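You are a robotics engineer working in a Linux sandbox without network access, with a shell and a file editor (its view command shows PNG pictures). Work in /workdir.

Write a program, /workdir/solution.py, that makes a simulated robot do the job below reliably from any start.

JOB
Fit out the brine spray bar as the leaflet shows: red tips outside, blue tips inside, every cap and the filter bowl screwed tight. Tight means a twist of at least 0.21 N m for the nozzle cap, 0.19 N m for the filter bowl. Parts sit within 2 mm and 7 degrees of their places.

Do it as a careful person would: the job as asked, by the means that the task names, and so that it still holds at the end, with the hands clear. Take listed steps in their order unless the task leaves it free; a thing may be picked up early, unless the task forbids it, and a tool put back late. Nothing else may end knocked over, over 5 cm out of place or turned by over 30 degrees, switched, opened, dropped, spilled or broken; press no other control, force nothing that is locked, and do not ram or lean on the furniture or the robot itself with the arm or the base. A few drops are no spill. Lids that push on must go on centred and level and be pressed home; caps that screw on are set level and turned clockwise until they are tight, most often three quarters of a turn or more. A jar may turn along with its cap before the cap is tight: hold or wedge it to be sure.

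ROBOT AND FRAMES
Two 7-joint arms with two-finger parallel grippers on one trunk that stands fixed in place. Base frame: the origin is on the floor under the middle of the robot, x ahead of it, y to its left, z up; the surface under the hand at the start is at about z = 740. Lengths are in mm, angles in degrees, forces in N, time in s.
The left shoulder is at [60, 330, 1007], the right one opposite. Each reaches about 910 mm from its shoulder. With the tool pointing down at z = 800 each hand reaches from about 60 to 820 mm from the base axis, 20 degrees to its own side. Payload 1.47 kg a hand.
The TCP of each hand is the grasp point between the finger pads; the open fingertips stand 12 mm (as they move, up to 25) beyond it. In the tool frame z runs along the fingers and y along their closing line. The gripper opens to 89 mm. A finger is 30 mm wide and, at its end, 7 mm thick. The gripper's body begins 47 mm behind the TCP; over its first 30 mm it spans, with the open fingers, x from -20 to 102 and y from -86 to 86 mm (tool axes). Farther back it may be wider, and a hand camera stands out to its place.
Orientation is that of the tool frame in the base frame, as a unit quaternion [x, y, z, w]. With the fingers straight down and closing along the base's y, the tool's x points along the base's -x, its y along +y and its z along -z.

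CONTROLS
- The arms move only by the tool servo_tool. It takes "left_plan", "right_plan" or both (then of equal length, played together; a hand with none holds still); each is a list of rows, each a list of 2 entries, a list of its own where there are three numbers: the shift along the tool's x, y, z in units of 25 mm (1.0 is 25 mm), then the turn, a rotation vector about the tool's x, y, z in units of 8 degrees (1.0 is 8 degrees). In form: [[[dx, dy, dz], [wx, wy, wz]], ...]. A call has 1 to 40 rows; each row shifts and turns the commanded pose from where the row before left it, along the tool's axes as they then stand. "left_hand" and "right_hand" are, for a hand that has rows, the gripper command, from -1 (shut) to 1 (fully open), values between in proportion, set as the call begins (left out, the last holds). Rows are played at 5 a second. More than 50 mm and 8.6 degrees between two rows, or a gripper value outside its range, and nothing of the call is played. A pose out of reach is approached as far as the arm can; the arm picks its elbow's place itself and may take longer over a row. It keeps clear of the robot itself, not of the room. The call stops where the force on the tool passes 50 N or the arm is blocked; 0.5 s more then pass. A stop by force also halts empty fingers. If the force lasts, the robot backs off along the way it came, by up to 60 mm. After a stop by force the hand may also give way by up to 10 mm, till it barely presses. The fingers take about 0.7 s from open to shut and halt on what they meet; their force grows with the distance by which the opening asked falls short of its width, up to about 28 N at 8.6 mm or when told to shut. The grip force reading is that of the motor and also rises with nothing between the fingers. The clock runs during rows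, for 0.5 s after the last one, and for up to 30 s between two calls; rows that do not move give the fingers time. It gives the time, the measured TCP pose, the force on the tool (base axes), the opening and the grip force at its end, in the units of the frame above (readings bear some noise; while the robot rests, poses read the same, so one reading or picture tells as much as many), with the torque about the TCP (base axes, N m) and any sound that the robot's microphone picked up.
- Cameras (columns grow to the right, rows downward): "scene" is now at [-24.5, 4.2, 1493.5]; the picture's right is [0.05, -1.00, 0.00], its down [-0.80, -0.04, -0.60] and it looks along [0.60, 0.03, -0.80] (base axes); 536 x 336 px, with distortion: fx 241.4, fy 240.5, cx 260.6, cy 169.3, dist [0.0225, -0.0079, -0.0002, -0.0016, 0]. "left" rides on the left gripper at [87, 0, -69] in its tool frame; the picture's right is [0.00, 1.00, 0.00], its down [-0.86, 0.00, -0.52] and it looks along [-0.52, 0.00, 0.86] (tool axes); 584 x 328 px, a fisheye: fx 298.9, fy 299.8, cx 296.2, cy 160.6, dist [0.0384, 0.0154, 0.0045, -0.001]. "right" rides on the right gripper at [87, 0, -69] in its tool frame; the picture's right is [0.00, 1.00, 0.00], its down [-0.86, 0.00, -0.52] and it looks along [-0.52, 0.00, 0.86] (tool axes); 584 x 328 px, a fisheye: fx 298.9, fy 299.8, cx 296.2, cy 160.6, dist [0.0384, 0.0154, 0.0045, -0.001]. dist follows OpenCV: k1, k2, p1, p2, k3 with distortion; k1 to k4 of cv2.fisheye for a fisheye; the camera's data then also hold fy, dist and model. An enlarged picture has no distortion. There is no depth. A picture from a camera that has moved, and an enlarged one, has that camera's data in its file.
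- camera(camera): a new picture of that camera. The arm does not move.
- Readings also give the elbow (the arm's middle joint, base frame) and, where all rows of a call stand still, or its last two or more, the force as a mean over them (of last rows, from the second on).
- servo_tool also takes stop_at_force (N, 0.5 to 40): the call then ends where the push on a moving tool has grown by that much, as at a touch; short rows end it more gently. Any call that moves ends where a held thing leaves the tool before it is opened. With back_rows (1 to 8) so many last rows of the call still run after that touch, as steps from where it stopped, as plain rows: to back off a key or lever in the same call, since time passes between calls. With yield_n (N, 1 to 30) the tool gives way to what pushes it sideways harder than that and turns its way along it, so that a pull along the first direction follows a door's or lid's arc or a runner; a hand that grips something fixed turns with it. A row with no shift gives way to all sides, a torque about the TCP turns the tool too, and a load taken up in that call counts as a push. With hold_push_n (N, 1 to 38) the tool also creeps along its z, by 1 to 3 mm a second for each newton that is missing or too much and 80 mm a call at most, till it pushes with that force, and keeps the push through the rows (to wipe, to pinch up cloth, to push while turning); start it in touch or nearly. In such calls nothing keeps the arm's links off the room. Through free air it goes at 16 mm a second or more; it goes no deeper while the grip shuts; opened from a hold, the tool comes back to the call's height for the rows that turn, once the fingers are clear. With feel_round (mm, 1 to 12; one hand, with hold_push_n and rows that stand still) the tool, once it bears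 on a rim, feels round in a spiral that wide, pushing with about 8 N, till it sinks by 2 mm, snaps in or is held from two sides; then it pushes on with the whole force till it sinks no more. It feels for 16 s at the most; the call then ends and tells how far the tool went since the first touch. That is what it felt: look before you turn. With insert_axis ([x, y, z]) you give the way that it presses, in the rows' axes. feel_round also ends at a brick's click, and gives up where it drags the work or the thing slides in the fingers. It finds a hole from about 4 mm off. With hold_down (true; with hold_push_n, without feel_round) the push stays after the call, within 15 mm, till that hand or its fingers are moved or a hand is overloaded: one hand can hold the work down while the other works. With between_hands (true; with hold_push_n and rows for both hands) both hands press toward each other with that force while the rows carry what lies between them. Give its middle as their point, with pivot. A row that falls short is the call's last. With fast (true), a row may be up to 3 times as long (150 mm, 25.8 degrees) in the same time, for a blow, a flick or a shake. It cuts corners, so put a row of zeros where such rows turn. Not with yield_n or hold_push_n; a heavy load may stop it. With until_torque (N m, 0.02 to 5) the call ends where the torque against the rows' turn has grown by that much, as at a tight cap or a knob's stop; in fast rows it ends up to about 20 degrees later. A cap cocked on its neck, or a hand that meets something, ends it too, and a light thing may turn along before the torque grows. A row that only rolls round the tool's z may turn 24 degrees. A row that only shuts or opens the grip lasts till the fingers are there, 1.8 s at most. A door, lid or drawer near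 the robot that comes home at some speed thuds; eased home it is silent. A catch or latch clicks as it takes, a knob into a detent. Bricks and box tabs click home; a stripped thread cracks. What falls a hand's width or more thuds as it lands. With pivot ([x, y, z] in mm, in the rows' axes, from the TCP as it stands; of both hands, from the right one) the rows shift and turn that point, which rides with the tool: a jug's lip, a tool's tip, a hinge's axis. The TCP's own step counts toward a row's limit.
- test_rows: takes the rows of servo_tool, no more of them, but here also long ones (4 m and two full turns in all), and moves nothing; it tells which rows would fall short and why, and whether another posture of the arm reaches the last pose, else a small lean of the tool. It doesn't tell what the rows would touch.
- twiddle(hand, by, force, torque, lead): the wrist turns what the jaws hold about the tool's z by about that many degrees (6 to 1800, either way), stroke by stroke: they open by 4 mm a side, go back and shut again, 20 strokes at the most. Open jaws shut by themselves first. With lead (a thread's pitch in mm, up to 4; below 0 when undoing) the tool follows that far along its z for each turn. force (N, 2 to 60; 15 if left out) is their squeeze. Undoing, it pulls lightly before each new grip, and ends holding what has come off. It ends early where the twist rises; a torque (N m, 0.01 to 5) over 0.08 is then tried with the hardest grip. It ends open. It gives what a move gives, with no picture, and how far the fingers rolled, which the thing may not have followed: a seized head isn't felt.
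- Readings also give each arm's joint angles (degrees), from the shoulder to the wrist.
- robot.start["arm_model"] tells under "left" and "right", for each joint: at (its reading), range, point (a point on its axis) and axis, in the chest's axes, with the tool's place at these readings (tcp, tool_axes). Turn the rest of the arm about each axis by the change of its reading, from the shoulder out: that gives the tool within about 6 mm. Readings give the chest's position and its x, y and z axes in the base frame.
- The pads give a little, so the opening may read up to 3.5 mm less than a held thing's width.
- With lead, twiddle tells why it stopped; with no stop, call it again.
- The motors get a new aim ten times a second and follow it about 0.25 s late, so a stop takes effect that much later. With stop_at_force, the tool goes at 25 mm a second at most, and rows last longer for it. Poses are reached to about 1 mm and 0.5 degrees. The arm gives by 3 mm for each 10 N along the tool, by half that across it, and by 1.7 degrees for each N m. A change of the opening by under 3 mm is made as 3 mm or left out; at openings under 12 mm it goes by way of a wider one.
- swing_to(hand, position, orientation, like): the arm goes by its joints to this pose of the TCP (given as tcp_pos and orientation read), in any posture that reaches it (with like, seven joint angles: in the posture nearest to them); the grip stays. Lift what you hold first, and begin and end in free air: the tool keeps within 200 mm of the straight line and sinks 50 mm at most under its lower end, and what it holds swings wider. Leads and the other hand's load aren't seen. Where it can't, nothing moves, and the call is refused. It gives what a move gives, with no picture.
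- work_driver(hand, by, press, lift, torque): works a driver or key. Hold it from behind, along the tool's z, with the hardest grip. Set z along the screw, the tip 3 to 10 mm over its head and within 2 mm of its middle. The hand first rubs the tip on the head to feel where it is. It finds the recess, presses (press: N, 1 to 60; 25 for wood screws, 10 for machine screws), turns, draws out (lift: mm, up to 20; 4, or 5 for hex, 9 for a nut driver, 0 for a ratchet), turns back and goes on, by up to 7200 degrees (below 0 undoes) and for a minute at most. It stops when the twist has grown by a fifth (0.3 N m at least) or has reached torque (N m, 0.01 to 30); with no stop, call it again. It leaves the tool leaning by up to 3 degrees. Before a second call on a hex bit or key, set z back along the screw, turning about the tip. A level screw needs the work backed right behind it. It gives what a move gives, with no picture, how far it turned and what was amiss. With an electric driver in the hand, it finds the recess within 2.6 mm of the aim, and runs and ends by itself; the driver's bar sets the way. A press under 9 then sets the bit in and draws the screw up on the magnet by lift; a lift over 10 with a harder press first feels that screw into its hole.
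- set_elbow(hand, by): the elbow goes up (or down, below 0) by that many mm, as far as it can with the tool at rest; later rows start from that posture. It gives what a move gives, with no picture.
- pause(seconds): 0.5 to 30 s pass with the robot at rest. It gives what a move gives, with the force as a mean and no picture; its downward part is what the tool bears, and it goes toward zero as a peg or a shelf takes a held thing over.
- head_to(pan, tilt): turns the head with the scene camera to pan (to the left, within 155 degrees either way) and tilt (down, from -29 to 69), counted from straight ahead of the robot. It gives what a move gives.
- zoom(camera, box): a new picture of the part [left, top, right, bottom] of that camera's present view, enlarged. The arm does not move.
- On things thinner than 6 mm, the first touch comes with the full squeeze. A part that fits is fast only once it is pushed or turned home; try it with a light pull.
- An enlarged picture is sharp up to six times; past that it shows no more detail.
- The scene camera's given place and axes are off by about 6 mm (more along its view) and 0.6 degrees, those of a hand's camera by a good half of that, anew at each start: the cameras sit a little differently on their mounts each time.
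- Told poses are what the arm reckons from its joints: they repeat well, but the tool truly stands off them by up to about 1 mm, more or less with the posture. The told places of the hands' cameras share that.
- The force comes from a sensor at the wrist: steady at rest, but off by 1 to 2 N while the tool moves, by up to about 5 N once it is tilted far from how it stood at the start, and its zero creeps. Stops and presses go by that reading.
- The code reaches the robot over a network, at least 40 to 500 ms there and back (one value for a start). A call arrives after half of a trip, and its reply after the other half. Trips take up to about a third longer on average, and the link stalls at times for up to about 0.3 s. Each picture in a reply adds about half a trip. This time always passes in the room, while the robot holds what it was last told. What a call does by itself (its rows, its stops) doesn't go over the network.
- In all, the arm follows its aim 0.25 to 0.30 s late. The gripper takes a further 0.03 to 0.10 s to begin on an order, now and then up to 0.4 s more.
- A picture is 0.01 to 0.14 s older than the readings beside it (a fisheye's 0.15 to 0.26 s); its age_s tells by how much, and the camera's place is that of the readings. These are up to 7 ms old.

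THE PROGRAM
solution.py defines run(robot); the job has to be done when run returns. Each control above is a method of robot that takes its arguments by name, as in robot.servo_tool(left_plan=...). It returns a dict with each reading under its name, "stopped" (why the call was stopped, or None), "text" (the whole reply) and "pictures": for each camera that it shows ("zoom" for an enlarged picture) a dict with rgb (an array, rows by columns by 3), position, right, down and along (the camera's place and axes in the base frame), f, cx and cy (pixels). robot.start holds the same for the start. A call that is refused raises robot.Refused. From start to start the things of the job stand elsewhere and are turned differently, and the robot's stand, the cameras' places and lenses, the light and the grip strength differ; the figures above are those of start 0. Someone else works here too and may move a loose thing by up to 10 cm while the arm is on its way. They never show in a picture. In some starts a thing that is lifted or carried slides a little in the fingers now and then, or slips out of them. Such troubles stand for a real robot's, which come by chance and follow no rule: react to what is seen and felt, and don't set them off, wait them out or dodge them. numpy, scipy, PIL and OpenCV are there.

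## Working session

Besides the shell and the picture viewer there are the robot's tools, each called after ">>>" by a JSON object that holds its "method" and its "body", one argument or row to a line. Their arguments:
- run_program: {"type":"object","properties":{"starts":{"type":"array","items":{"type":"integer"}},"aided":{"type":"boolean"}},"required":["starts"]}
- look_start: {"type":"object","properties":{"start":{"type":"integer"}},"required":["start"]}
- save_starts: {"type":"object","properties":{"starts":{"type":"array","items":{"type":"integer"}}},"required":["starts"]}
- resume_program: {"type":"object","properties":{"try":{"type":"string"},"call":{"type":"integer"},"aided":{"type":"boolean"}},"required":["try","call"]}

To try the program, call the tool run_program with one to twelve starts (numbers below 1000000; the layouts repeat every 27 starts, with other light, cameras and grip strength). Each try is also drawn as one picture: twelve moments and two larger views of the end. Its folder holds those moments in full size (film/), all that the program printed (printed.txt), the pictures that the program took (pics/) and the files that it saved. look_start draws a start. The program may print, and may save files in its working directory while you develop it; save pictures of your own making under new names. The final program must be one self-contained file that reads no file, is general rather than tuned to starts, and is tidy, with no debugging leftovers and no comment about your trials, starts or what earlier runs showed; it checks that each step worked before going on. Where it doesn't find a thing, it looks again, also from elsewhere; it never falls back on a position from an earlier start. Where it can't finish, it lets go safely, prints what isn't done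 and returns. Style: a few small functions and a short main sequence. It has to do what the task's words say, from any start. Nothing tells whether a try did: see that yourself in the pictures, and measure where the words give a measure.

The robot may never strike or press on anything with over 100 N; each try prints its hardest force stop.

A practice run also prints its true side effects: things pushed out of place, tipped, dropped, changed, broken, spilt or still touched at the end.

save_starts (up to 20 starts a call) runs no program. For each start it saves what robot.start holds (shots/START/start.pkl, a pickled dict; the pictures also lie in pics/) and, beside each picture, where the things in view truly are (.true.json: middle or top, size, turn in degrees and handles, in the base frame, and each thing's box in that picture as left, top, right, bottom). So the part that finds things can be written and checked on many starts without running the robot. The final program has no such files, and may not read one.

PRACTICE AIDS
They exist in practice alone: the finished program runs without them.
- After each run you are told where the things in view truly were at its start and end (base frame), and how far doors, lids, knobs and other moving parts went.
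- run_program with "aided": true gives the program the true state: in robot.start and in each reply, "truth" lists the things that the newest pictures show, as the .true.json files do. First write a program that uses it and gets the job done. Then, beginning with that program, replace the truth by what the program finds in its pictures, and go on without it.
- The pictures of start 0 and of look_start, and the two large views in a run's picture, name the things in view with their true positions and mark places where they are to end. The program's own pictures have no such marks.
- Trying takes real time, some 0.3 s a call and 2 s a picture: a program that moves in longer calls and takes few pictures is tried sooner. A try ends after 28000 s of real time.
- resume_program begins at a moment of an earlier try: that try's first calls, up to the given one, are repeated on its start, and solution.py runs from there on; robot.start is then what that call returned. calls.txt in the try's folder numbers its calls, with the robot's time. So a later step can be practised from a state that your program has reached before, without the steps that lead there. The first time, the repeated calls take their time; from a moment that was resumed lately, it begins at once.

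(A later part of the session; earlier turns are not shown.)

```bash
cd /workdir && cat dev/s5_job.py
```

```text
# ---------------------------------------------------------------- finding things

def survey(bench, middle, yaw, number):
    """Wide views from four stations along a line; each number gives other viewpoints."""
    views = []
    for along in (-340, -115, 115, 340):
        point = middle + heading(yaw) * along * (1, 0.8, 1.2)[number % 3]
        hand = min(bench.hands, key=lambda hand: apart(hand.shoulder, point))
        azimuth = hand.azimuth(point)
        station = raised(hand.shoulder + heading(azimuth) * np.clip(apart(hand.shoulder, point), 300, 610), HIGH)
        bench.travel(hand, np.append(station, [azimuth + 180 + hand.sign * (90, 0, 140, -90)[number % 4], 0, 0]))
        hand.grip(0)
        views.append(hand.look())
    return views


def find_bar(bench):
    """Surveys one stretch of the table after another until the bar shows."""
    views = []
    for number, (distance, aside) in enumerate(((560, 0), (560, 25), (560, -25), (400, 0), (700, 0))):
        middle = raised(distance * heading(bench.ahead + aside), TABLE)
        views += survey(bench, middle, bench.ahead + aside - 90, number + 2)
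        bench.bar = place_fixture(views, BAR, BAR_MARKS, middle, 600, np.arange(0, 360, 3))
        if bench.bar:
            return
    raise Trouble('the spray bar was not found')


def take_stock(bench, look=True):
    """Finds the leaflet, the block and the loose parts."""
    middle = bench.bar.world([150, 0, 0])
    if look:
        bench.views = bench.views[-4:] + survey(bench, middle, bench.bar.yaw, bench.surveys)
        bench.surveys += 1
    views, across = bench.views[-4:], bearing(middle) - 90 + np.arange(-60, 61, 3)
    bench.leaflet = place_fixture(views, LEAFLET, LEAFLET_MARKS, middle, 450, across) or bench.leaflet
    bench.block = place_fixture(views, BLOCK, BLOCK_MARKS, middle, 450, np.arange(0, 180, 3)) or bench.block
    for view in views:
        bench.notice(view)


def search(bench, kind, place):
    """Goes over the table closely, outward from a place on the bar, until a part of a kind shows."""
    points = bench.bar.world(list(product(range(-200, 551, 150), (55, -70, -200), [0])))
    for point in sorted(points, key=lambda point: apart(point, bench.bar.world([place or 0, -70, 0]))):
        if any(part.kind is kind for part in bench.loose):
            return
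        hand = min(bench.hands, key=lambda hand: apart(hand.shoulder, point))
        wanted = bench.bar.yaw + 180 * bench.surveys
        yaw = min(hand.yaws(point, wanted), key=lambda yaw: abs(wrapped(yaw - wanted)))
        bench.travel(hand, np.append(point + 150 * UP, [yaw, 0, 0]))
        bench.notice(hand.look(point, 115))


def sight_landmarks(bench, hand, marks):
    """Views landmarks from all sides and two heights."""
    sightings, count = [], max(3, 7 // len(marks))
    hand.grip(45)
    for number, mark in enumerate(marks):
        top, yaws = mark.at(mark.kind.length), hand.azimuth(mark.middle) + np.linspace(55, 305, count)
        for yaw in sorted(yaws, key=lambda yaw: abs(yaw - hand.aim[3])):
            aside, height = ((0, 36), (40, 80), (0, 36), (0, 36), (-40, 80))[len(sightings) % 5]
            pose = hand.within_reach(np.append(top + UP * height + heading(yaw + 90) * aside, [yaw, 0, 0]), 6)
            if hand.strain(pose) + crowding(bench.columns(), pose, (45,)) < 8:
                bench.travel(hand, pose)
                hand.feel(pose)
                sightings.append((hand.look(top, 32), number, mark))
    return sightings


def calibrate(bench, hand):
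    """Finds how a hand's camera sits, and where the nozzles in its reach are. Failing those, it looks at a part."""
    def in_reach(point):
        return apart(point, hand.shoulder) < 728

    places = [x for x in NOZZLES if in_reach(bench.bar.world([x, 0, 0]))]
    parts = sorted((p for p in bench.loose if p.tilt < 1 and p.kind.rights and in_reach(p.middle)),
                   key=lambda part: apart(part.middle, hand.shoulder))
    marks = [Part(BORE, bench.bar.world([x, 0, RIM]), UP) for x in places] or parts[:1]
    hand.mount[:], hand.seats = 0, {}
    if marks:
        found = adjust(hand.mount, sight_landmarks(bench, hand, marks))
        hand.seats = {x: raised(found[number], TABLE) for number, x in enumerate(places) if number in found}


def get_ready(bench):
    """Finds everything on the table, and measures the cameras and the bar."""
    find_bar(bench)
    for _ in range(3):
        take_stock(bench)
        if bench.leaflet and bench.block:
            break
    for hand in bench.hands[::-1]:
        calibrate(bench, hand)
    seats = [seat for hand in bench.hands for seat in hand.seats.items()]
    if len(dict(seats)) < 3:
        raise Trouble('the nozzles were not found')
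    direction, origin = np.polyfit(*zip(*seats), 1)
    bench.bar, bench.loose = Fixture(BAR, origin, bearing(direction)), []
    take_stock(bench, look=False)


def look_at(bench, hand, pose, part):
    """Looks at a part again from over a pose."""
    bench.travel(hand, np.append(pose[:4], [0, np.clip(pose[5], -15, 25)]))
    bench.notice(hand.look(part.middle, 115))
    near = [other for other in bench.loose
            if other.kind is part.kind and apart(other.middle, part.middle) < 15 + part.kind.radius]
    if not near:
        raise Trouble(f'the {part.kind.name} is no longer where it was')
    return min(near, key=lambda other: apart(other.middle, part.middle))


# ---------------------------------------------------------------- handling parts

def lift(hand):
    """Draws the held part straight up. What is caught is let go."""
    if hand.feel(shifted(hand.aim, 30 * UP), force=15):
        name = hand.held.kind.name
        let_go(hand, hand.width + 10)
        raise Trouble(f'the {name} is caught')


def let_go(hand, width):
    hand.held = None
    hand.grip(width)
    hand.move(shifted(hand.aim, 25 * UP), step=10)


def reach_for(bench, grasp):
    """Brings the open fingers down round a part, to just over the pose of a grasp."""
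    hand, along_fingers = grasp.hand, spun(grasp.pose[4] * heading(grasp.pose[3])) @ UP
    hand.grip(grasp.widths[0])
    bench.travel(hand, grasp.pose)
    bench.loose.remove(grasp.part)
    bench.misses.append(grasp.pose)
    if any(hand.feel(shifted(grasp.pose, height * along_fingers)) for height in (40, 4)):
        raise Trouble(f'the fingers met something on the way to the {grasp.part.kind.name}')


def take(bench, grasp):
    """Picks up a part, checking just before the fingers shut that it is between them."""
    hand, kind = grasp.hand, grasp.part.kind
    reach_for(bench, grasp)
    view = hand.look(grasp.part.middle, 15 + kind.length * 0.6)
    part = refine(view, grasp.part, (2, 2, 0.1), (0.2, 0.2, 5), spans=(4, 2, 1, 0.5))
    if part.score < 0.6 and likeness(view, part, view.evidence(kind.colour)) < 0.2:
        if not grasp.blind:
            raise Trouble(f'the {kind.name} is not between the fingers')
        part = grasp.part
    by_size = refine(view, part, (1, 1, 1), (0.1, 0.1, 0.1), spans=(0.8, 0.5))
    if by_size.score > 0.85 and part.tilt < 1 and kind is not BOWL:
        hand.mount[:3] += (part.middle - by_size.middle) @ view.frame()[1]
    hand.settle(shifted(grasp.pose, part.middle - grasp.part.middle))
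    hand.grip(0)
    if not grasp.widths[1] - 3.5 < hand.width < grasp.widths[0] - 2:
        let_go(hand, grasp.widths[0])
        raise Trouble(f'the fingers did not shut on the {kind.name}')
    hand.hold(part)
    if abs(hand.held.axis[1]) < 0.5:
        hand.held.middle[1], hand.held.axis = 0, unit(hand.held.axis * [1, 0, 1])
    columns, hull = bench.columns(), hand.carried(hand.pose).hull()
    escapes = [distance * direction for distance in (0, 3, 6, 10) for direction in heading(np.arange(0, 360, 30))]
    escape = max(escapes, key=lambda shift: min(clearance(columns, hull + shift), 2))
    hand.feel(shifted(hand.aim, escape + 2 * UP), 2)
    lift(hand)
    bench.misses.pop()


def drag(bench, grasp, goal):
    """Pinches a part and draws it over the table into the open."""
    hand, shift = grasp.hand, goal.spot - grasp.part.middle
    reach_for(bench, grasp)
    hand.settle(grasp.pose)
    hand.grip(0)
    hand.feel(shifted(hand.aim, shift + UP), 3, 12)
    let_go(hand, max(grasp.widths[0], hand.width + 8))
    look_at(bench, hand, hand.aim, replace(grasp.part, middle=goal.spot))


def examine_load(hand):
    """Measures how the part sits in the fingers. It may have slid along them or swung between them."""
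    def merit(fit):
        change = np.linalg.norm(fit.middle - part.middle) / 25 + 0.1 * (fit.axis @ part.axis < 0.999)
        return fit.score + 2 * likeness(view, fit, view.evidence(fit.kind.colour)) - change

    axes, part = tool_axes(hand.pose), hand.carried(hand.pose)
    view = hand.look(part.middle, 15 + part.kind.length * 0.6)
    found = refine(view, part, (1, 1, 0.05), (1, 0.1, 0.1), axes)
    if found.score < 0.75 or np.linalg.norm(found.middle - part.middle) > 1.2:
        guesses = [replace(part, middle=part.middle - slid * UP) for slid in (0, 4, 8, 12)]
        found = max((refine(view, guess, (1.5, 0.5, 3), (1, sway, 1), axes, (span, 2, 1, 0.5, 0.5))
                     for guess in guesses for sway, span in ((0.5, 3), (20, 6))), key=merit)
    if found.score > 0.55:
        hand.hold(found)


def hover(bench, hand, widths, goal):
    """Carries the held part to over a goal. Gives the pose that has it there."""
    for last in (False, True):
        cost, pose = setting(hand, hand.held, widths, goal, bench.columns())
        if cost == np.inf:
            raise Trouble(f'there is no room to set the {hand.held.kind.name} down')
        bench.travel(hand, pose)
        if last:
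            return pose
        examine_load(hand)


def set_down(bench, hand, widths, goal):
    """Puts the held part on the table."""
    pose = hover(bench, hand, widths, goal)
    bench.notice(hand.look(goal.spot, 115))
    if gaps(bench.columns(), goal.spot[None]).min() < 22:
        raise Trouble(f'something is in the way of the {hand.held.kind.name}')
    if not hand.feel(shifted(pose, 6 * UP)):
        hand.feel(shifted(pose, -4 * UP), 1.5)
    part = hand.carried(hand.pose)
    let_go(hand, widths[0])
    bench.loose.append(part)
    look_at(bench, hand, pose, part)


def put_away(bench, hand):
    """Lowers whatever a hand still holds onto a free spot, as upright as it can."""
    width, lean, columns = round(hand.width) + 12, np.clip(righting(hand.held), -30, 30), bench.columns()
    poses = [np.array([*spot + 35 * UP, yaw, 0, lean])
             for spot, _ in bench.free_spots()[:60] for yaw in hand.yaws(spot, 0)[::6]]
    pose = min(poses, key=lambda pose: hand.strain(pose) + crowding(columns, pose, (width,)))
    bench.travel(hand, pose)
    hand.feel(shifted(pose, -12 * UP), 2.5)
    let_go(hand, width)


def insert(bench, hand, widths, goal):
    """Puts the held part into its place on the bar, feeling round for it if it catches."""
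    kind = hand.held.kind
    for _ in range(3):
        pose = hover(bench, hand, widths, goal)
        depth = kind.mouth - kind.seat
        over, deep_enough = shifted(pose, UP * (depth + 3)), pose[2] + min(depth / 2, 4.5)
        if not (hand.feel(shifted(over, 4 * UP)) or hand.settle(over)):
            if hand.feel(shifted(pose, -2 * UP), 1.5, 6) and (kind is not BOWL or hand.pose[2] > pose[2] + 1.2):
                hand.move(hold_push_n=8, feel_round=3, insert_axis=list(-tool_axes(hand.pose)[2]))
            if hand.pose[2] < deep_enough:
                return let_go(hand, widths[0])
        lift(hand)
    raise Trouble(f'the {kind.name} does not go into its place')


def inspect(bench, hand, kind, place, *heights):
    """Tells whether a part sits in its place with its foot at one of some heights. One that sits askew is loose."""
    def seen(part):
        alike = likeness(views[-1], part, views[-1].evidence(kind.colour))
        return alike > 0.25 and alike + part.score > 1 and apart(part.middle, seat) < 20

    seat, lowest = bench.seat(hand, place), 0 if kind.pitch else TABLE + kind.mouth - 1
    expected, views = [standing(kind, seat + UP * height) for height in heights], []
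    bench.loose = [part for part in bench.loose if not (part.aloft and apart(part.middle, seat) < 20)]
    while len(views) < 2:
        if views or apart(hand.aim[:3], seat) > 40:
            yaws = hand.azimuth(seat) + np.array([90, 210]) + 30 * (bench.surveys % 3)
            yaw = max(yaws, key=lambda yaw: abs(yaw - hand.aim[3]))
            bench.travel(hand, np.append(expected[0].at(kind.length + 35), [yaw, 0, 0]))
        views.append(hand.look(expected[0].middle, 20 + kind.length * 0.6))
        for part in expected:
            found = refine(views[-1], part, (0.4, 0.4, 3), (4, 4, 4), lowest=lowest)
            if seen(found) and found.tilt < 5.5 and -4 < found.middle[2] - part.middle[2] < kind.proud:
                return True
    found = refine(views[-1], expected[0], (2, 2, 4), (12, 12, 12), spans=(8, 4, 2, 1, 0.5, 0.5), lowest=lowest)
    if seen(found) or seen(found := find_askew(views, expected[0])):
        bench.loose.append(found)
    return False


def screw(bench, kind, place):
    """Turns a cap or the bowl clockwise, stroke by stroke, until it is tight."""
    def grasp(hand, wrist, turned):
        part = standing(kind, bench.seat(hand, place) + UP * max(kind.seat - kind.pitch * turned / 360, kind.home))
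        return grasp_at(hand, part, hand.azimuth(part.middle) + wrist, (0, 0), kind.screw_hold, 0, 5)

    def stroke(start, end, turned, turn, limit):
        """Turns the wrist with the fingers shut, until the twist reaches a limit at most. Gives the twist."""
        hand.go(grasp(hand, start, turned).pose)
        zero = hand.twist
        hand.grip(0)
        stopped = hand.move(grasp(hand, end, turned + start - end).pose, turn=turn, rest=0, until_torque=limit)
        twist = limit if stopped else hand.twist - zero
        hand.grip(first.widths[0])
        return twist

    hand = bench.fitter(place)
    first = grasp(hand, 310, 0)
    hand.grip(first.widths[0])
    bench.travel(hand, first.pose)
    if hand.feel(first.pose):
        raise Trouble(f'the fingers met something on the way to the {kind.name}')
    for turned in range(0, 2600, 260):
        snug = stroke(310, 50, turned, 7.5, 0.17) >= 0.17
        if snug and all(stroke(200, 160, turned + 130, 3, 0.33) > 0.225 for _ in range(2)):
            hand.move(shifted(hand.aim, 32 * UP), step=10)
            if inspect(bench, hand, kind, place, kind.home):
                return True
            break
    raise Trouble(f'the {kind.name} is not screwed home')


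# ---------------------------------------------------------------- the job

# The bowl is stood up before the screen is fitted, which would be in the way of that.
STEPS = ([('fit', STRAINER, x) for x in NOZZLES]
         + [('fit', RED_TIP, x) for x in NOZZLES[::3]]
         + [('fit', BLUE_TIP, x) for x in NOZZLES[1:3]]
         + [(verb, CAP, x) for x in NOZZLES for verb in ('fit', 'tighten')]
         + [('stand up', BOWL, None), ('fit', SCREEN, HEAD), ('fit', BOWL, HEAD), ('tighten', BOWL, HEAD)])


def choose_move(bench, parts, place):
    """The grasp and goal for the first of some parts that can be taken.

    Failing that, a neighbour is moved out of the way, or a part is drawn into the open.
    """
    neighbours = [other for other in bench.loose if any(0 < apart(other.middle, part.middle) < 70 for part in parts)]
    moves = chain((choose_grasp(bench, part, place) for part in parts),
                  (choose_grasp(bench, other, None) for other in neighbours),
                  (choose_drag(bench, part) for part in parts if not part.aloft))
    for move in filter(None, moves):
        return move
    raise Trouble(f'no way was found to take the {parts[0].kind.name}')


def advance(bench, kind, place):
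    """Takes a part of a kind one move nearer to its place. Tells whether it is there."""
    search(bench, kind, place)
    parts = sorted((part for part in bench.loose if part.kind is kind),
                   key=lambda part: (not part.aloft, part.score < 0.6, part.middle @ heading(bench.bar.yaw)))
    if not parts:
        raise Trouble(f'no {kind.name} was found')
    if place is None and parts[0].tilt < 1:
        return True
    grasp, goal = choose_move(bench, parts, place)
    if not grasp.part.aloft:
        grasp.hand.grip(grasp.widths[0] + 20)
        part = look_at(bench, grasp.hand, grasp.pose, grasp.part)
        grasp, goal = choose_move(bench, [part], place if part.kind is kind else None)
    if grasp.held is None:
        return drag(bench, grasp, goal)
    take(bench, grasp)
    if goal.place is None:
        return set_down(bench, grasp.hand, grasp.widths, goal)
    insert(bench, grasp.hand, grasp.widths, goal)
    if not inspect(bench, grasp.hand, kind, place, kind.seat if kind.pitch else kind.home):
        raise Trouble(f'the {kind.name} does not sit in its place')
    return True


def work(bench, step):
    """Makes one move on a step, and ticks the step off if that ends it."""
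    verb, kind, place = step
    if (screw if verb == 'tighten' else advance)(bench, kind, place):
        bench.done.add(step)


def withdraw(bench, hand):
    """Empties a hand and takes it clear of the work."""
    if hand.held:
        put_away(bench, hand)
    if not hand.parked:
        bench.park(hand)


def recover(bench):
    """Empties the hands after a mishap, and looks anew at the uncovered parts on the bar and at the table."""
    for hand in sorted(bench.hands, key=lambda hand: hand.parked):
        withdraw(bench, hand)
    covered = {place for verb, _, place in bench.done if verb == 'tighten'}
    for step in [step for step in STEPS[::-1] if step in bench.tries]:
        verb, kind, place = step
        if verb == 'fit' and place not in covered:
            hand, heights = bench.fitter(place), (kind.seat, kind.home) if kind.pitch else (kind.home,)
            hand.grip(45)
            sits = inspect(bench, hand, kind, place, *heights)
            stack = {earlier for earlier in STEPS[:STEPS.index(step) + 1] if earlier[2] == place}
            bench.done = bench.done | stack if sits else bench.done - {step}
            if sits or any(part.aloft and apart(part.middle, bench.seat(hand, place)) < 20 for part in bench.loose):
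                covered.add(place)
    take_stock(bench)


def attempt(times, action, bench, *arguments):
    """Tells whether an action went without mishap, in so many tries at most."""
    for _ in range(times):
        try:
            action(bench, *arguments)
            return True
        except (Trouble, bench.robot.Refused, ValueError, cv2.error) as trouble:
            print(f'Mishap: {trouble}.')
    return False


def run(robot):
    bench = Bench(robot)
    able = attempt(4, get_ready, bench)
    while (due := [step for step in STEPS if step not in bench.done]) and able and bench.tries[due[0]] < 16:
        bench.tries[due[0]] += 1
        able = attempt(1, work, bench, due[0]) or attempt(4, recover, bench)
    for hand in sorted(bench.hands, key=lambda hand: hand.parked):
        attempt(3, withdraw, bench, hand)
    if due:
        print('Not done:', ', '.join(f'{verb} {kind.name}' for verb, kind, _ in due) + '.')
```

```bash
cd /workdir && cat dev/s4_plan.py; cat dev/resume.py; cat dev/tail.py
```

```text
# ---------------------------------------------------------------- what is where

def columns_of(things):
    return np.array([column for thing in things for column in thing.columns()]).reshape(-1, 7)


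def gaps(columns, points):
    """The distance of each point from each column."""
    x, y, yaw, length, width, radius, top = columns.T
    dx, dy, (cos, sin, _) = points[:, :1] - x, points[:, 1:2] - y, heading(yaw).T
    level = np.hypot(np.maximum(abs(dx * cos + dy * sin) - length, 0), np.maximum(abs(dy * cos - dx * sin) - width, 0))
    return np.hypot(np.maximum(level - radius, 0), np.maximum(points[:, 2:] - top, 0))


def clearance(columns, points, enough=12.0):
    """The least distance of points from columns, as far as it is below enough."""
    middle = raised(points.mean(0), TABLE)
    nearby = columns[gaps(columns, middle[None])[0] < apart(points, middle).max() + enough]
    points = points[points[:, 2] < nearby[:, 6].max(initial=0) + enough]
    return gaps(nearby, points).min(initial=enough)


class Bench:
    """The hands, and what is known of the things on the table."""

    def __init__(self, robot):
        self.robot, self.ahead = robot, robot.start['head pan, tilt'][0]
        self.hands = [Hand(robot, 'left'), Hand(robot, 'right')]
        self.bar = self.block = self.leaflet = None
        self.loose, self.views, self.misses, self.surveys = [], [], [], 0
        self.done, self.tries = set(), Counter()

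    @property
    def fitted(self):
        return [standing(kind, self.bar.world([place, 0, kind.home]))
                for verb, kind, place in self.done if verb == 'fit']

    def fixtures(self):
        return [thing for thing in (self.bar, self.block, self.leaflet) if thing]

    def columns(self, without=None):
        return columns_of(thing for thing in self.fixtures() + self.fitted + self.loose if thing is not without)

    def solids(self):
        held = [hand.carried(hand.pose) for hand in self.hands if hand.held]
        return ([box for thing in self.fixtures() for box in thing.world(corners(thing.boxes))]
                + [part.hull() for part in self.fitted + held])

    def seat(self, hand, place):
        """The point on the table under a place on the bar, as this hand reckons it."""
        nearest = min(hand.seats, key=lambda x: abs(x - place), default=None)
        if nearest is None:
            return self.bar.world([place, 0, 0])
        return hand.seats[nearest] + heading(self.bar.yaw) * (place - nearest)

    def fitter(self, place):
        """The hand that works best at a place on the bar."""
        seat = self.bar.world([place, 0, 0])
        return min(self.hands, key=lambda hand: (hand.strain_over(seat) + 2 * hand.parked + 9 * (not hand.seats),
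                                                 apart(seat, hand.shoulder)))

    def bad_luck(self, pose):
        """A cost for coming near a pose in which the fingers have missed a part."""
        return 15 * sum(np.linalg.norm(pose - miss) < 25 for miss in self.misses)

    def notice(self, view):
        """Brings the list of loose parts up to date with a view."""
        solids = self.solids()
        blind, table = view.cover([*solids, *view.hidden]), view.evidence('table')
        self.loose = [part for part in self.loose if not (
            shown(view, part, blind) > 0.6 and table[(paint(view, part) > 0) & ~blind].mean() > 0.3)]
        for part in detect(view, solids):
            same = [old for old in self.loose if gaps(columns_of([old]), raised(part.middle, TABLE)[None]).min() < 4]
            near = any(apart(part.middle, hand.shoulder) < 900 for hand in self.hands)
            if near and shown(view, part, blind) > (0.8 if same else 0.3):
                self.loose = [old for old in self.loose if old not in same] + [part]

    def way(self, hand, start, end):
        """Up, across and down: the lowest way between two poses that is clear of things and within reach."""
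        points, columns = hand_points(round(hand.width)), self.columns()
        points = np.vstack([points, hand.held.hull()]) if hand.held else points
        far = np.linalg.norm((end - start)[[0, 1, 3]]) > 30

        def at(pose, height):
            return shifted(pose, UP * (TABLE + height - pose[2] - (points @ tool_axes(pose)[2]).min()))

        def above(pose, height):
            over_bar = pose[2] > at(pose, 46)[2]
            return max(pose, at(pose, max(height, 115 * over_bar)), key=lambda pose: pose[2])

        def room(pose, enough=10):
            return clearance(columns, points @ tool_axes(pose).T + pose[:3], enough)

        def across(height, detour):
            # The wrist may flip over if the hand goes far with a steep lean.
            level = [above(np.append(pose[:5], 10) if far and pose[5] > 40 else pose, height) for pose in (start, end)]
            inward = [shifted(pose, -detour * heading(self.leaflet.yaw + 90)) for pose in level if detour]
            return [above(start, height), level[0], *inward, level[1], above(end, height)]

        def skim():
            """Just over whatever is underneath, so that a part that slips out does not fall far."""
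            route = hand.route([at(pose, 40) for pose in across(40, 0)], 15)
            heights = [next((h for h in range(40, 150, 5) if room(at(pose, h), 16) > 15), 150) for pose in route]
            heights = maximum_filter1d(heights, 3)
            return [above(start, heights[0]), *map(at, route, heights), above(end, heights[-1])]

        def faults(poses):
            route = hand.route(poses, 20, 10)
            stretch, roll = np.transpose([hand.stretch(pose) for pose in route])
            excess = max(stretch.max() - REACH - 8, 130 - stretch.min(), roll.max() - 161, 0)
            return 100 / (min(map(room, route)) + 0.01) - 10 + excess

        ways = [across(*choice) for choice in product((115, 150), (0, 80, 160)) if self.leaflet] + [across(285, 0)]
        if hand.held and self.leaflet:
            ways.insert(0, skim() if far else across(40, 0))
        return next((way for way in ways if faults(way) < 0), None) or min(ways, key=faults)

    def make_way(self, hand):
        for other in self.hands:
            if other is not hand and not other.parked:
                self.park(other)

    def travel(self, hand, pose):
        """Takes a hand to high over a pose, with the other one out of its way."""
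        self.make_way(hand)
        first, *others = self.way(hand, hand.aim, pose)
        if first[2] > hand.aim[2] + 1:
            hand.go(first)
        hand.go(*others)
        hand.raise_elbow()

    def park(self, hand):
        """Takes a hand to its rest, high up at its own side."""
        yaw = hand.azimuth(hand.rest) + np.clip(hand.aim[3] - hand.azimuth(hand.aim), 60, 300)
        first, *others = self.way(hand, hand.aim, np.append(hand.rest, [yaw, 0, 0]))
        hand.move(first)
        hand.go(*others)
        if max(abs(hand.joints[2]), abs(hand.joints[4])) > 35:
            hand.unfold()
        hand.parked = True

    def free_spots(self):
        """Points on the table with room all round, the roomiest first."""
        spots = self.bar.world([(x, y, 0) for x in range(-200, 521, 20) for y in range(-240, 101, 20)])
        around = spots[:, None] + 55 * heading(np.arange(0, 360, 45))
        table = np.max([sample(view.evidence('table'), view.project(around)) for view in self.views], 0)
        columns = self.columns()
        room = (gaps(columns, spots) - 0.3 * (columns[:, 6] - TABLE).clip(0, 100)).min(1) * (table.min(1) > 0)
        return [(spots[i], room[i]) for i in np.argsort(-room) if room[i] > 22]


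# ---------------------------------------------------------------- choosing a grasp

@dataclass
class Grasp:
    """How a hand takes a part. It is blind where something hides the part from the hand's camera."""
    hand: Hand
    part: Part
    pose: np.ndarray
    widths: tuple   # open and shut
    held: Part      # the part in the tool's axes
    blind: bool = False


@dataclass(eq=False)
class Goal:
    """Where a hand takes a part: to a place on the bar, or else to a spot on the table, at a tilt."""
    spot: np.ndarray
    place: int = None
    tilt: float = 0.0


def cheapest_first(options, judge, limit=np.inf):
    """Options are pairs of a cost and a choice; judge gives a further cost and a result. Yields by the sum."""
    heap, options = [], sorted((option for option in options if option[0] < limit), key=lambda option: option[0])
    for number, (cost, choice) in enumerate(options + [(np.inf, None)]):
        while heap and heap[0][0] <= cost:
            total, _, result = heapq.heappop(heap)
            yield total, result
        if cost < np.inf:
            further, result = judge(choice)
            if cost + further < limit:
                heapq.heappush(heap, (cost + further, number, result))


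def crowding(columns, pose, widths):
    """Zero for a hand with room, growing as it nears things, and infinite where it would touch them or the table."""
    points = np.vstack([hand_points(width) for width in widths]) @ tool_axes(pose).T + pose[:3]
    if points[:, 2].min() < TABLE + 0.9:
        return np.inf
    room = clearance(columns, points)
    return 14 / room - 14 / 12 if room > 0.4 else np.inf


def grasp_at(hand, part, yaw, slant, hold, offset, gap):
    """The grasp with a height of the part at an offset from the pads' middle, and a gap on either side."""
    kind, pose = part.kind, np.array([0, 0, 0, yaw, *slant], float)
    axes = tool_axes(pose)
    x, skew, z = abs(part.axis @ axes)
    extent = skew * kind.length + np.hypot(x, z) * 2 * kind.radius
    widths = round(min(extent + 2 * gap, OPEN)), round(kind.thinnest if skew > 0.3 else kind.width(hold[0]))
    pose[:3] = part.at(hold[0]) - axes @ [offset, 0, fingertip(widths[1]) - hold[1]]
    return Grasp(hand, part, pose, widths, part.moved(axes.T, -pose[:3] @ axes))


def grasp_options(hand, part, along):
    """Ways to take a part, as a cost, a yaw, and the other arguments of grasp_at. A slant is a roll and a lean."""
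    kind, yaws = part.kind, hand.yaws(part.middle, along)
    if part.tilt < 30:
        ways = product([0], yaws, product([0], (0, 12, -12, 22, -22, 30, -30, 45, 60)), enumerate(kind.holds))
    elif part.tilt > 150:
        slants = product([0], (0, 20, -20, 30, -30, 40, -36, 50))
        ways = product([0], yaws[::2], slants, enumerate([(1, max(6, kind.length / 5))]))
    else:
        yaws = yaws[0] + np.sort((bearing(part.axis) + np.arange(0, 360, 22.5) - yaws[0]) % 360)
        square, round_middle = abs(heading(yaws + 90) @ part.axis) < 0.1, (kind.length / 2, kind.lying[0] / 2 + 1)
        slants = product((0, 18, -18, 30, -30), (0, 20, -20, 52, 56, 60, 64, -30, -35, -40))
        ways = chain(product([0], yaws[square], slants, enumerate(kind.side_holds)),
                     product([15], yaws[~square], product([0], (0, 15, -15)), enumerate([round_middle])))
    offsets = 0, 6, -6, 9, -9, 12, -12, 13.5, -13.5
    for (cost, yaw, slant, (rank, hold)), offset, gap in product(ways, offsets, (6, 2.5)):
        cost += abs(slant[0]) / 4 + abs(slant[1]) / 12 * (part.tilt < 30) + abs(offset / 7) ** 3 + 2 * rank
        cost += 1.5 * (gap < 6) + abs(yaw - hand.aim[3]) / 300 + 0.5 * hand.parked
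        yield cost, (hand, yaw, (slant, hold, offset, gap))


def goal_options(bench, hand, part, place):
    """Where a hand may take a part, each with its cost: its place, or a spot from which it is easier to fit."""
    seat, fitter = bench.seat(hand, place or 0), bench.fitter(place or 0)
    if place is not None and (hand.seats or hand is fitter):
        yield 2 - 2 * bench.tries['fit', part.kind, place], Goal(seat, place)
    spots = [(hand.strain_over(spot) + fitter.strain_over(spot) + 150 / room + apart(spot, seat) / 400, tuple(spot))
             for spot, room in bench.free_spots()]
    for rank, (_, spot) in enumerate(sorted(spots)[:9:4]):
        for tilt in {0, part.kind.rights, 90 * (part.tilt > 30)}:
            yield 8 + tilt / 4.5 + rank, Goal(np.array(spot), None, tilt)


def righting(held):
    """The lean of the hand at which a held part is upright."""
    return np.degrees(np.arctan2(held.axis[0], -held.axis[2]))


def slant_for(held, goal):
    """The roll and lean of the hand that give a held part a goal's tilt; None if there are none."""
    if goal.tilt == 90:
        slopes = {lean: abs(held.moved(spun([0, lean + 180, 0]), 0).tilt - 90) for lean in range(-40, 61, 4)}
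        return min(((0, lean) for lean in slopes if slopes[lean] < held.kind.topples), key=np.linalg.norm, default=None)
    roll = np.degrees(np.arcsin(held.axis[1].clip(-1, 1)))
    lean = righting(held) - np.clip(righting(held), -goal.tilt, goal.tilt)
    return (roll, lean) if abs(roll) < 12 and abs(lean) < (66 if goal.place is None else 38) else None


def setting(hand, held, widths, goal, columns):
    """The cost of the best pose that has a held part at a goal, and that pose."""
    def judge(pose):
        cost = crowding(columns, pose, widths)
        if lying and cost < np.inf:   # It has to lie so that it can be taken from its top end.
            there = held.moved(tool_axes(pose), pose[:3])
            after = np.array([*there.middle[:2] + 25 * there.axis[:2], TABLE + 32, bearing(there.axis), 0, 62])
            cost += hand.strain(after) + hand.strain(shifted(after, 110 * UP)) + crowding(columns, after, (50,))
        return cost, pose

    slant = slant_for(held, goal)
    if slant is None:
        return np.inf, None
    axes = tool_axes(np.array([0, 0, 0, 0, *slant]))
    part, fingers = held.moved(axes, 0), (hand_points(widths[1]) @ axes[2]).min() - 1.5
    foot, lying = part.hull()[:, 2].min(), goal.tilt == 90
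    on_table = raised(part.middle, np.clip(fingers, foot - 8 * lying, foot))
    base = on_table if goal.place is None else part.at(-part.kind.seat)
    poses = [np.array([*goal.spot - spun(yaw * UP) @ base, yaw, *slant]) for yaw in hand.yaws(goal.spot, 0)[::2]]
    options = [(hand.strain(shifted(pose, 35 * UP)) + abs(pose[3] - hand.aim[3]) / 300, pose) for pose in poses]
    return next(cheapest_first(options, judge), (np.inf, None))


def choose_grasp(bench, part, place):
    """The best grasp and goal for getting a part to its place, or onto a free spot; None if there is none."""
    columns, settings, refusals = bench.columns(without=part), {}, Counter()

    @lru_cache(maxsize=None)
    def taking(hand, yaw, style):
        grasp = grasp_at(hand, part, yaw, *style)
        cost = hand.strain(shifted(grasp.pose, 110 * UP))
        if cost < np.inf:
            sight = np.linspace(part.middle + UP * 5, grasp.pose[:3] + tool_axes(grasp.pose) @ hand.eye, 20)[2:]
            grasp.blind = clearance(columns, sight) < 2
            cost += crowding(columns, grasp.pose, grasp.widths) + 7 * grasp.blind + bench.bad_luck(grasp.pose)
        return cost, grasp

    def judge(choice):
        (hand, yaw, style), goal = choice
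        key = style, goal, 30 < part.tilt < 150 and round(yaw - bearing(part.axis)) % 360
        if refusals[goal] > 5 or settings.get(key, (0,))[0] == np.inf or taking(hand, yaw, style)[0] == np.inf:
            return np.inf, None
        cost, grasp = taking(hand, yaw, style)
        if key not in settings:
            settings[key] = setting(hand, grasp.held, grasp.widths, goal, columns)
        return cost + settings[key][0], (grasp, goal, settings[key][1])

    options = [(cost + further, (way, goal)) for hand in bench.hands if hand.mount.any()
               for (cost, way), (further, goal)
               in product(grasp_options(hand, part, bench.bar.yaw), goal_options(bench, hand, part, place))]
    for _, (grasp, goal, end) in cheapest_first(options, judge, 65):
        hand = grasp.hand
        if refusals[goal] <= 5:
            bench.make_way(hand)
            there, onward = bench.way(hand, hand.aim, grasp.pose), bench.way(hand, grasp.pose, end)
            if hand.can_follow([*there, grasp.pose, *onward, end]):
                return grasp, goal
            refusals[goal] += 1


def choose_drag(bench, part):
    """A pinch on a side of a part that stands out, and a spot to which it can be drawn; None if there is none."""
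    columns, kind, middle = bench.columns(without=part), part.kind, bench.bar.world([170, -100, 0])
    surface = np.vstack([part.ring(kind.width(height) / 2, height, 16) for height in np.linspace(0, kind.length, 15)])

    def hindrance(shift):
        room = gaps(columns, part.middle + np.outer((0.25, 0.5, 0.75, 1), shift)).min(1)
        return (25 / (room + 1)).sum() + apart(part.middle + shift, middle) / 100

    @lru_cache(maxsize=None)
    def pinch(hand, yaw, side, depth):
        x, y, _ = (surface @ spun(yaw * UP)).T
        edge = (side * x).max() - depth * kind.radius
        between = y[side * x > edge - 2]
        point = spun(yaw * UP) @ [side * (edge + 15), (between.max() + between.min()) / 2, TABLE + 27]
        pose, widths = np.append(point, [yaw, 0, 0]), (round(np.ptp(between)) + 5, 12)
        cost = hand.strain(shifted(pose, 110 * UP)) + bench.bad_luck(pose) + crowding(columns, pose, widths)
        return cost + (8 + 12 / depth) * abs(heading(yaw + 90) @ part.axis), Grasp(hand, part, pose, widths, None)

    def judge(choice):
        (cost, grasp), shift = pinch(*choice[:4]), choice[4]
        for share in (0.15, 0.4, 0.7, 1):
            cost += crowding(columns, shifted(grasp.pose, share * shift), grasp.widths) / 3 if cost < np.inf else 0
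        return cost, (grasp, Goal(part.middle + shift))

    ways = sorted((hindrance(45 * heading(angle)), angle) for angle in range(0, 360, 20))[:7]
    options = [(cost - ways[0][0] + 5 / depth + 100 / length, (hand, yaw, side, depth, length * heading(angle)))
               for hand in bench.hands if hand.mount.any() for (cost, angle), length, yaw, side, depth
               in product(ways, (45, 20), hand.yaws(part.middle, bench.bar.yaw), (1, -1), (0.45, 0.7, 1.1, 1.8))]
    for _, (grasp, goal) in cheapest_first(options, judge, 100):
        return grasp, goal
# resume.py RUN CALL [extra.py]: builds a solution that goes on from the state of an earlier try
import sys,base64,subprocess; sys.path.insert(0,'dev')
from lib import *
r=Run(sys.argv[1]); n=int(sys.argv[2]); d,_=pickle.load(open(r.dir+'/state.pkl','rb')); s=d[max(k for k in d if k<=n)]
s0=pickle.load(open(f'shots/{r.start%27}/start.pkl','rb')) if glob.glob(f'shots/{r.start%27}/start.pkl') else pickle.load(open('shots/0/start.pkl','rb'))
blob=base64.b64encode(pickle.dumps((s,s0['arm_model']))).decode()
open('dev/xr.py','w').write(f'''
import base64
_s, _arm = pickle.loads(base64.b64decode({blob!r}))
def _un(x):
    if isinstance(x, tuple) and x and isinstance(x[0], str): return Part({{k.name: k for k in KINDS}}[x[1]], x[2], x[3], 0.8) if x[0] == 'Part' else Fixture(*x[1:])
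    return [_un(y) for y in x] if isinstance(x, list) else x
def get_ready(b):
    for k in 'bar block leaflet loose surveys'.split(): setattr(b, k, _un(_s[k]))
    for h, d in zip(b.hands, _s['hands']):
        h.mount[:], h.seats, h.eye, h.eye_axes = d['mount'], d['seats'], d['eye'], d['eye_axes']
    KN = {{k.name: k for k in KINDS}}
    if 'done' in _s: b.done = {{(v, KN[k], p) for v, k, p in _s['done']}}
    else:
        b.done = {{(v, p.kind, round((p.middle - b.bar.origin) @ heading(b.bar.yaw))) for p in _un(_s['fitted']) for v in ('fit', 'tighten')[:1 + (p.kind.pitch > 0)]}}
    b.tries.update([*b.done, [s for s in STEPS if s not in b.done][0]]); recover(b)
def experiment(robot):
    r = robot.pause(seconds=0.5); pics = {{k: robot.camera(camera=k)['pictures'][k] for k in ('left', 'right')}}
    robot.start = dict(r, arm_model=_arm, pictures=pics); _state['last'] = robot.start
    _run(robot)
''')
print(subprocess.run(['dev/build.sh','dev/xr.py '+' '.join(sys.argv[3:])],capture_output=True,text=True))

# ======== development tracing
import functools, pickle, time, traceback, sys
np.set_printoptions(suppress=True, linewidth=250, precision=1)
_out = None; _depth = [0]; _state = dict(calls=0, time=0, pic=None)
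def _fmt(x):
    if isinstance(x, Part): return f'<{x.kind.name} {x.middle.round(2).tolist()} t{x.tilt:.1f} b{bearing(x.axis):.0f} s{x.score:.2f}>'
    if isinstance(x, Kind): return x.name
    if isinstance(x, Hand): return x.side
    if isinstance(x, Grasp): return f'G[{x.hand.side} {x.pose} rel{x.pose[3]-x.hand.azimuth(x.pose):.0f} {x.widths} held{x.held.middle if x.held else None} c{getattr(x, "total", 0):.0f}]'
    if isinstance(x, Goal): return f'Goal[{x.spot[:2]} {x.place} {x.tilt}]'
    if isinstance(x, Fixture): return f'F[{x.origin[:2]} {x.yaw:.1f}]'
    if isinstance(x, View): return f'V{getattr(x, "n", "")}'
    if isinstance(x, Bench): return ''
    if isinstance(x, (list, tuple)): return '(' + ', '.join(_fmt(y) for y in x) + ')' if len(x) < 16 else f'[{len(x)}]'
    if isinstance(x, np.ndarray): return str(x) if x.size < 13 else 'arr'
    if isinstance(x, (float, np.floating)): return f'{x:.2f}'
    return str(x)
def note(*a):
    _out.write(f'{_state["calls"]:4d} {_state["time"]:6.0f} ' + '  ' * _depth[0] + ' '.join(str(x) for x in a) + '\n'); _out.flush()
def _trace(name, args=True, head=False, after=None, owner=None, only=None):
    f = getattr(owner, name) if owner else globals()[name]
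    @functools.wraps(f)
    def g(*a, **k):
        if only and sys._getframe(1).f_code.co_name not in only: return f(*a, **k)
        s = name + ' ' + (' '.join(_fmt(x) for x in (a if args is True else [a[i] for i in args or ()])))
        if head: note('>', s); _depth[0] += 1
        t = time.process_time()
        try: r = f(*a, **k)
        except Exception as e:
            _depth[0] -= head; note('!', name, repr(e)); raise
        _depth[0] -= head
        if not head or r is not None or after: note('<' + name if head else s, '->', _fmt(r), after(a) if after else '', f'({time.process_time()-t:.1f}s)' if time.process_time() - t > 1 and not head else '')
        return r
    setattr(owner, name, g) if owner else globals().__setitem__(name, g)
class _Robot:
    def __init__(s, r): s.r, s.start, s.Refused = r, r.start, r.Refused
    def __getattr__(s, n):
        def call(**k):
            _state['calls'] += 1
            r = getattr(s.r, n)(**k); _state['time'] = r.get('time_s', _state['time']); _state['last'] = r if 'left_force' in r else _state.get('last', s.start)
            if n == 'test_rows' and 'fall short' in r['text']: note('test_rows:', r['text'][:200].replace('\n', ' '))
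            snd = [l for l in r['text'].split('\n') if 'sound' in l.lower() or 'microphone' in l.lower()]
            if 'feel_round' in k: note('  ROUND', ' '.join(l for l in r['text'].split('\n') if not l.startswith(('left', 'right', 'time', 'chest', 'head')))[:300], r.get('left_tcp_pos' if 'left_plan' in k else 'right_tcp_pos'))
            elif r.get('stopped') or snd: note('  stopped:', (r.get('stopped') or '')[8:75], snd or '')
            return r
        return call
_cf = cheapest_first
def cheapest_first(*a):
    for total, r in _cf(*a):
        if isinstance(r, tuple) and isinstance(r[0], Grasp): r[0].total = total
        yield total, r
_vi = View.__init__
def _view_init(s, *a, **k):
    _vi(s, *a, **k); s.n = _state['calls']; _views[s.n] = (s.mount.copy(), np.array(s.hidden), s.told[0], np.median(a[2], 0))
View.__init__ = _view_init; _views = {}
def _hs(a):
    h = a[0]; r = _state['last']
    return f'at {h.pose} w{h.width} F{r.get(h.side+"_force")} Tz{h.twist} q{[round(x) for x in r.get(h.side+"_joint angles")]} e{r.get(h.side+"_elbow")[2]:.0f}'
for n in 'work recover get_ready drag take insert set_down screw calibrate take_stock find_bar look_at put_away'.split():
    if n in globals(): _trace(n, head=True, after=(lambda a: f'{a[1].mount.round(2).tolist()} {a[1].seats}') if n == 'calibrate' else (lambda a: '\n      '.join([''] + [_fmt(p) for p in a[0].loose])) if n == 'take_stock' else None)
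_trace('choose_grasp', (1, 2), after=lambda a: dump(0) or ''); _trace('choose_drag', (1,)); _trace('park', (1,), owner=Bench, after=lambda a: _hs(a[1:])); _trace('unfold', (), owner=Hand, after=lambda a: _hs(a)); _trace('inspect', (1, 2, 3)); _trace('place_fixture', ()); _trace('adjust', ()); _trace('detect', (0,))
_trace('refine', (0, 1), only=('take', 'examine_load', 'inspect', 'adjust')); _trace('likeness', (), only=('take',)); _trace('examine_load', (), after=lambda a: _fmt(a[0].held) + str(a[0].held.axis.round(3).tolist()))
_trace('feel', (1,), owner=Hand, after=_hs, only=('insert', 'set_down', 'screw', 'drag')); _trace('grip', (1,), owner=Hand, after=lambda a: f'w{a[0].width} gf{_state["last"][a[0].side+"_grip_force"]}', only=('take',))
_trace('settle', (1,), owner=Hand, after=_hs); _trace('move', (), owner=Hand, after=_hs, only=('stroke', 'drag'))
_go = Hand.go
def _go2(s, *p):
    a = s.aim
    try: _go(s, *p)
    except Trouble: note('GO from', a, 'to', p[-1], _hs([s]), _state['last']['text'][:300].replace('\n', ' ')); raise
Hand.go = _go2
_re = Hand.raise_elbow
def _re2(s):
    n = _state['calls']; b = _hs([s]).split(' q')[1]; _re(s)
    if _state['calls'] > n: note('elbow', b, '->', _hs([s]))
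Hand.raise_elbow = _re2
_run, _bi = run, Bench.__init__
def _bench_init(s, r): _bi(s, r); _state['bench'] = s
Bench.__init__ = _bench_init
_print = print
def print(*a): note('PRINT', *a); 'drop ' in str(a) or _print(_state['calls'], ' '.join(map(str, a)).replace('Mishap: the', '').replace('Mishap:', '')[:60])
_dropping = False
def dump(name):
    b = _state['bench']; d = dict(b.__dict__, robot=None, tries=None, fitted=b.fitted, done=[(v, k.name, p) for v, k, p in b.done], hands=[dict(h.__dict__, robot=None) for h in b.hands], views=[v.n for v in b.views])
    def plain(x):
        if isinstance(x, Part): return ('Part', x.kind.name, x.middle, x.axis)
        if isinstance(x, Fixture): return ('Fixture', x.boxes, x.origin, x.yaw)
        if isinstance(x, list): return [plain(y) for y in x]
        if isinstance(x, dict): return {k: plain(v) for k, v in x.items()}
        return x
    _dumps[_state['calls']] = plain(d); pickle.dump((_dumps, _views), open('state.pkl', 'wb'))
_dumps = {}
_work = work
def work(*a): dump(0); return _work(*a)
def run(robot):
    global _out
    _out = open('log.txt', 'w')
    try: (globals().get('experiment') or _run)(_Robot(robot))
    except Exception: note(traceback.format_exc()); _print(traceback.format_exc()[-130:])
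    if "bench" in _state: dump(0)
```

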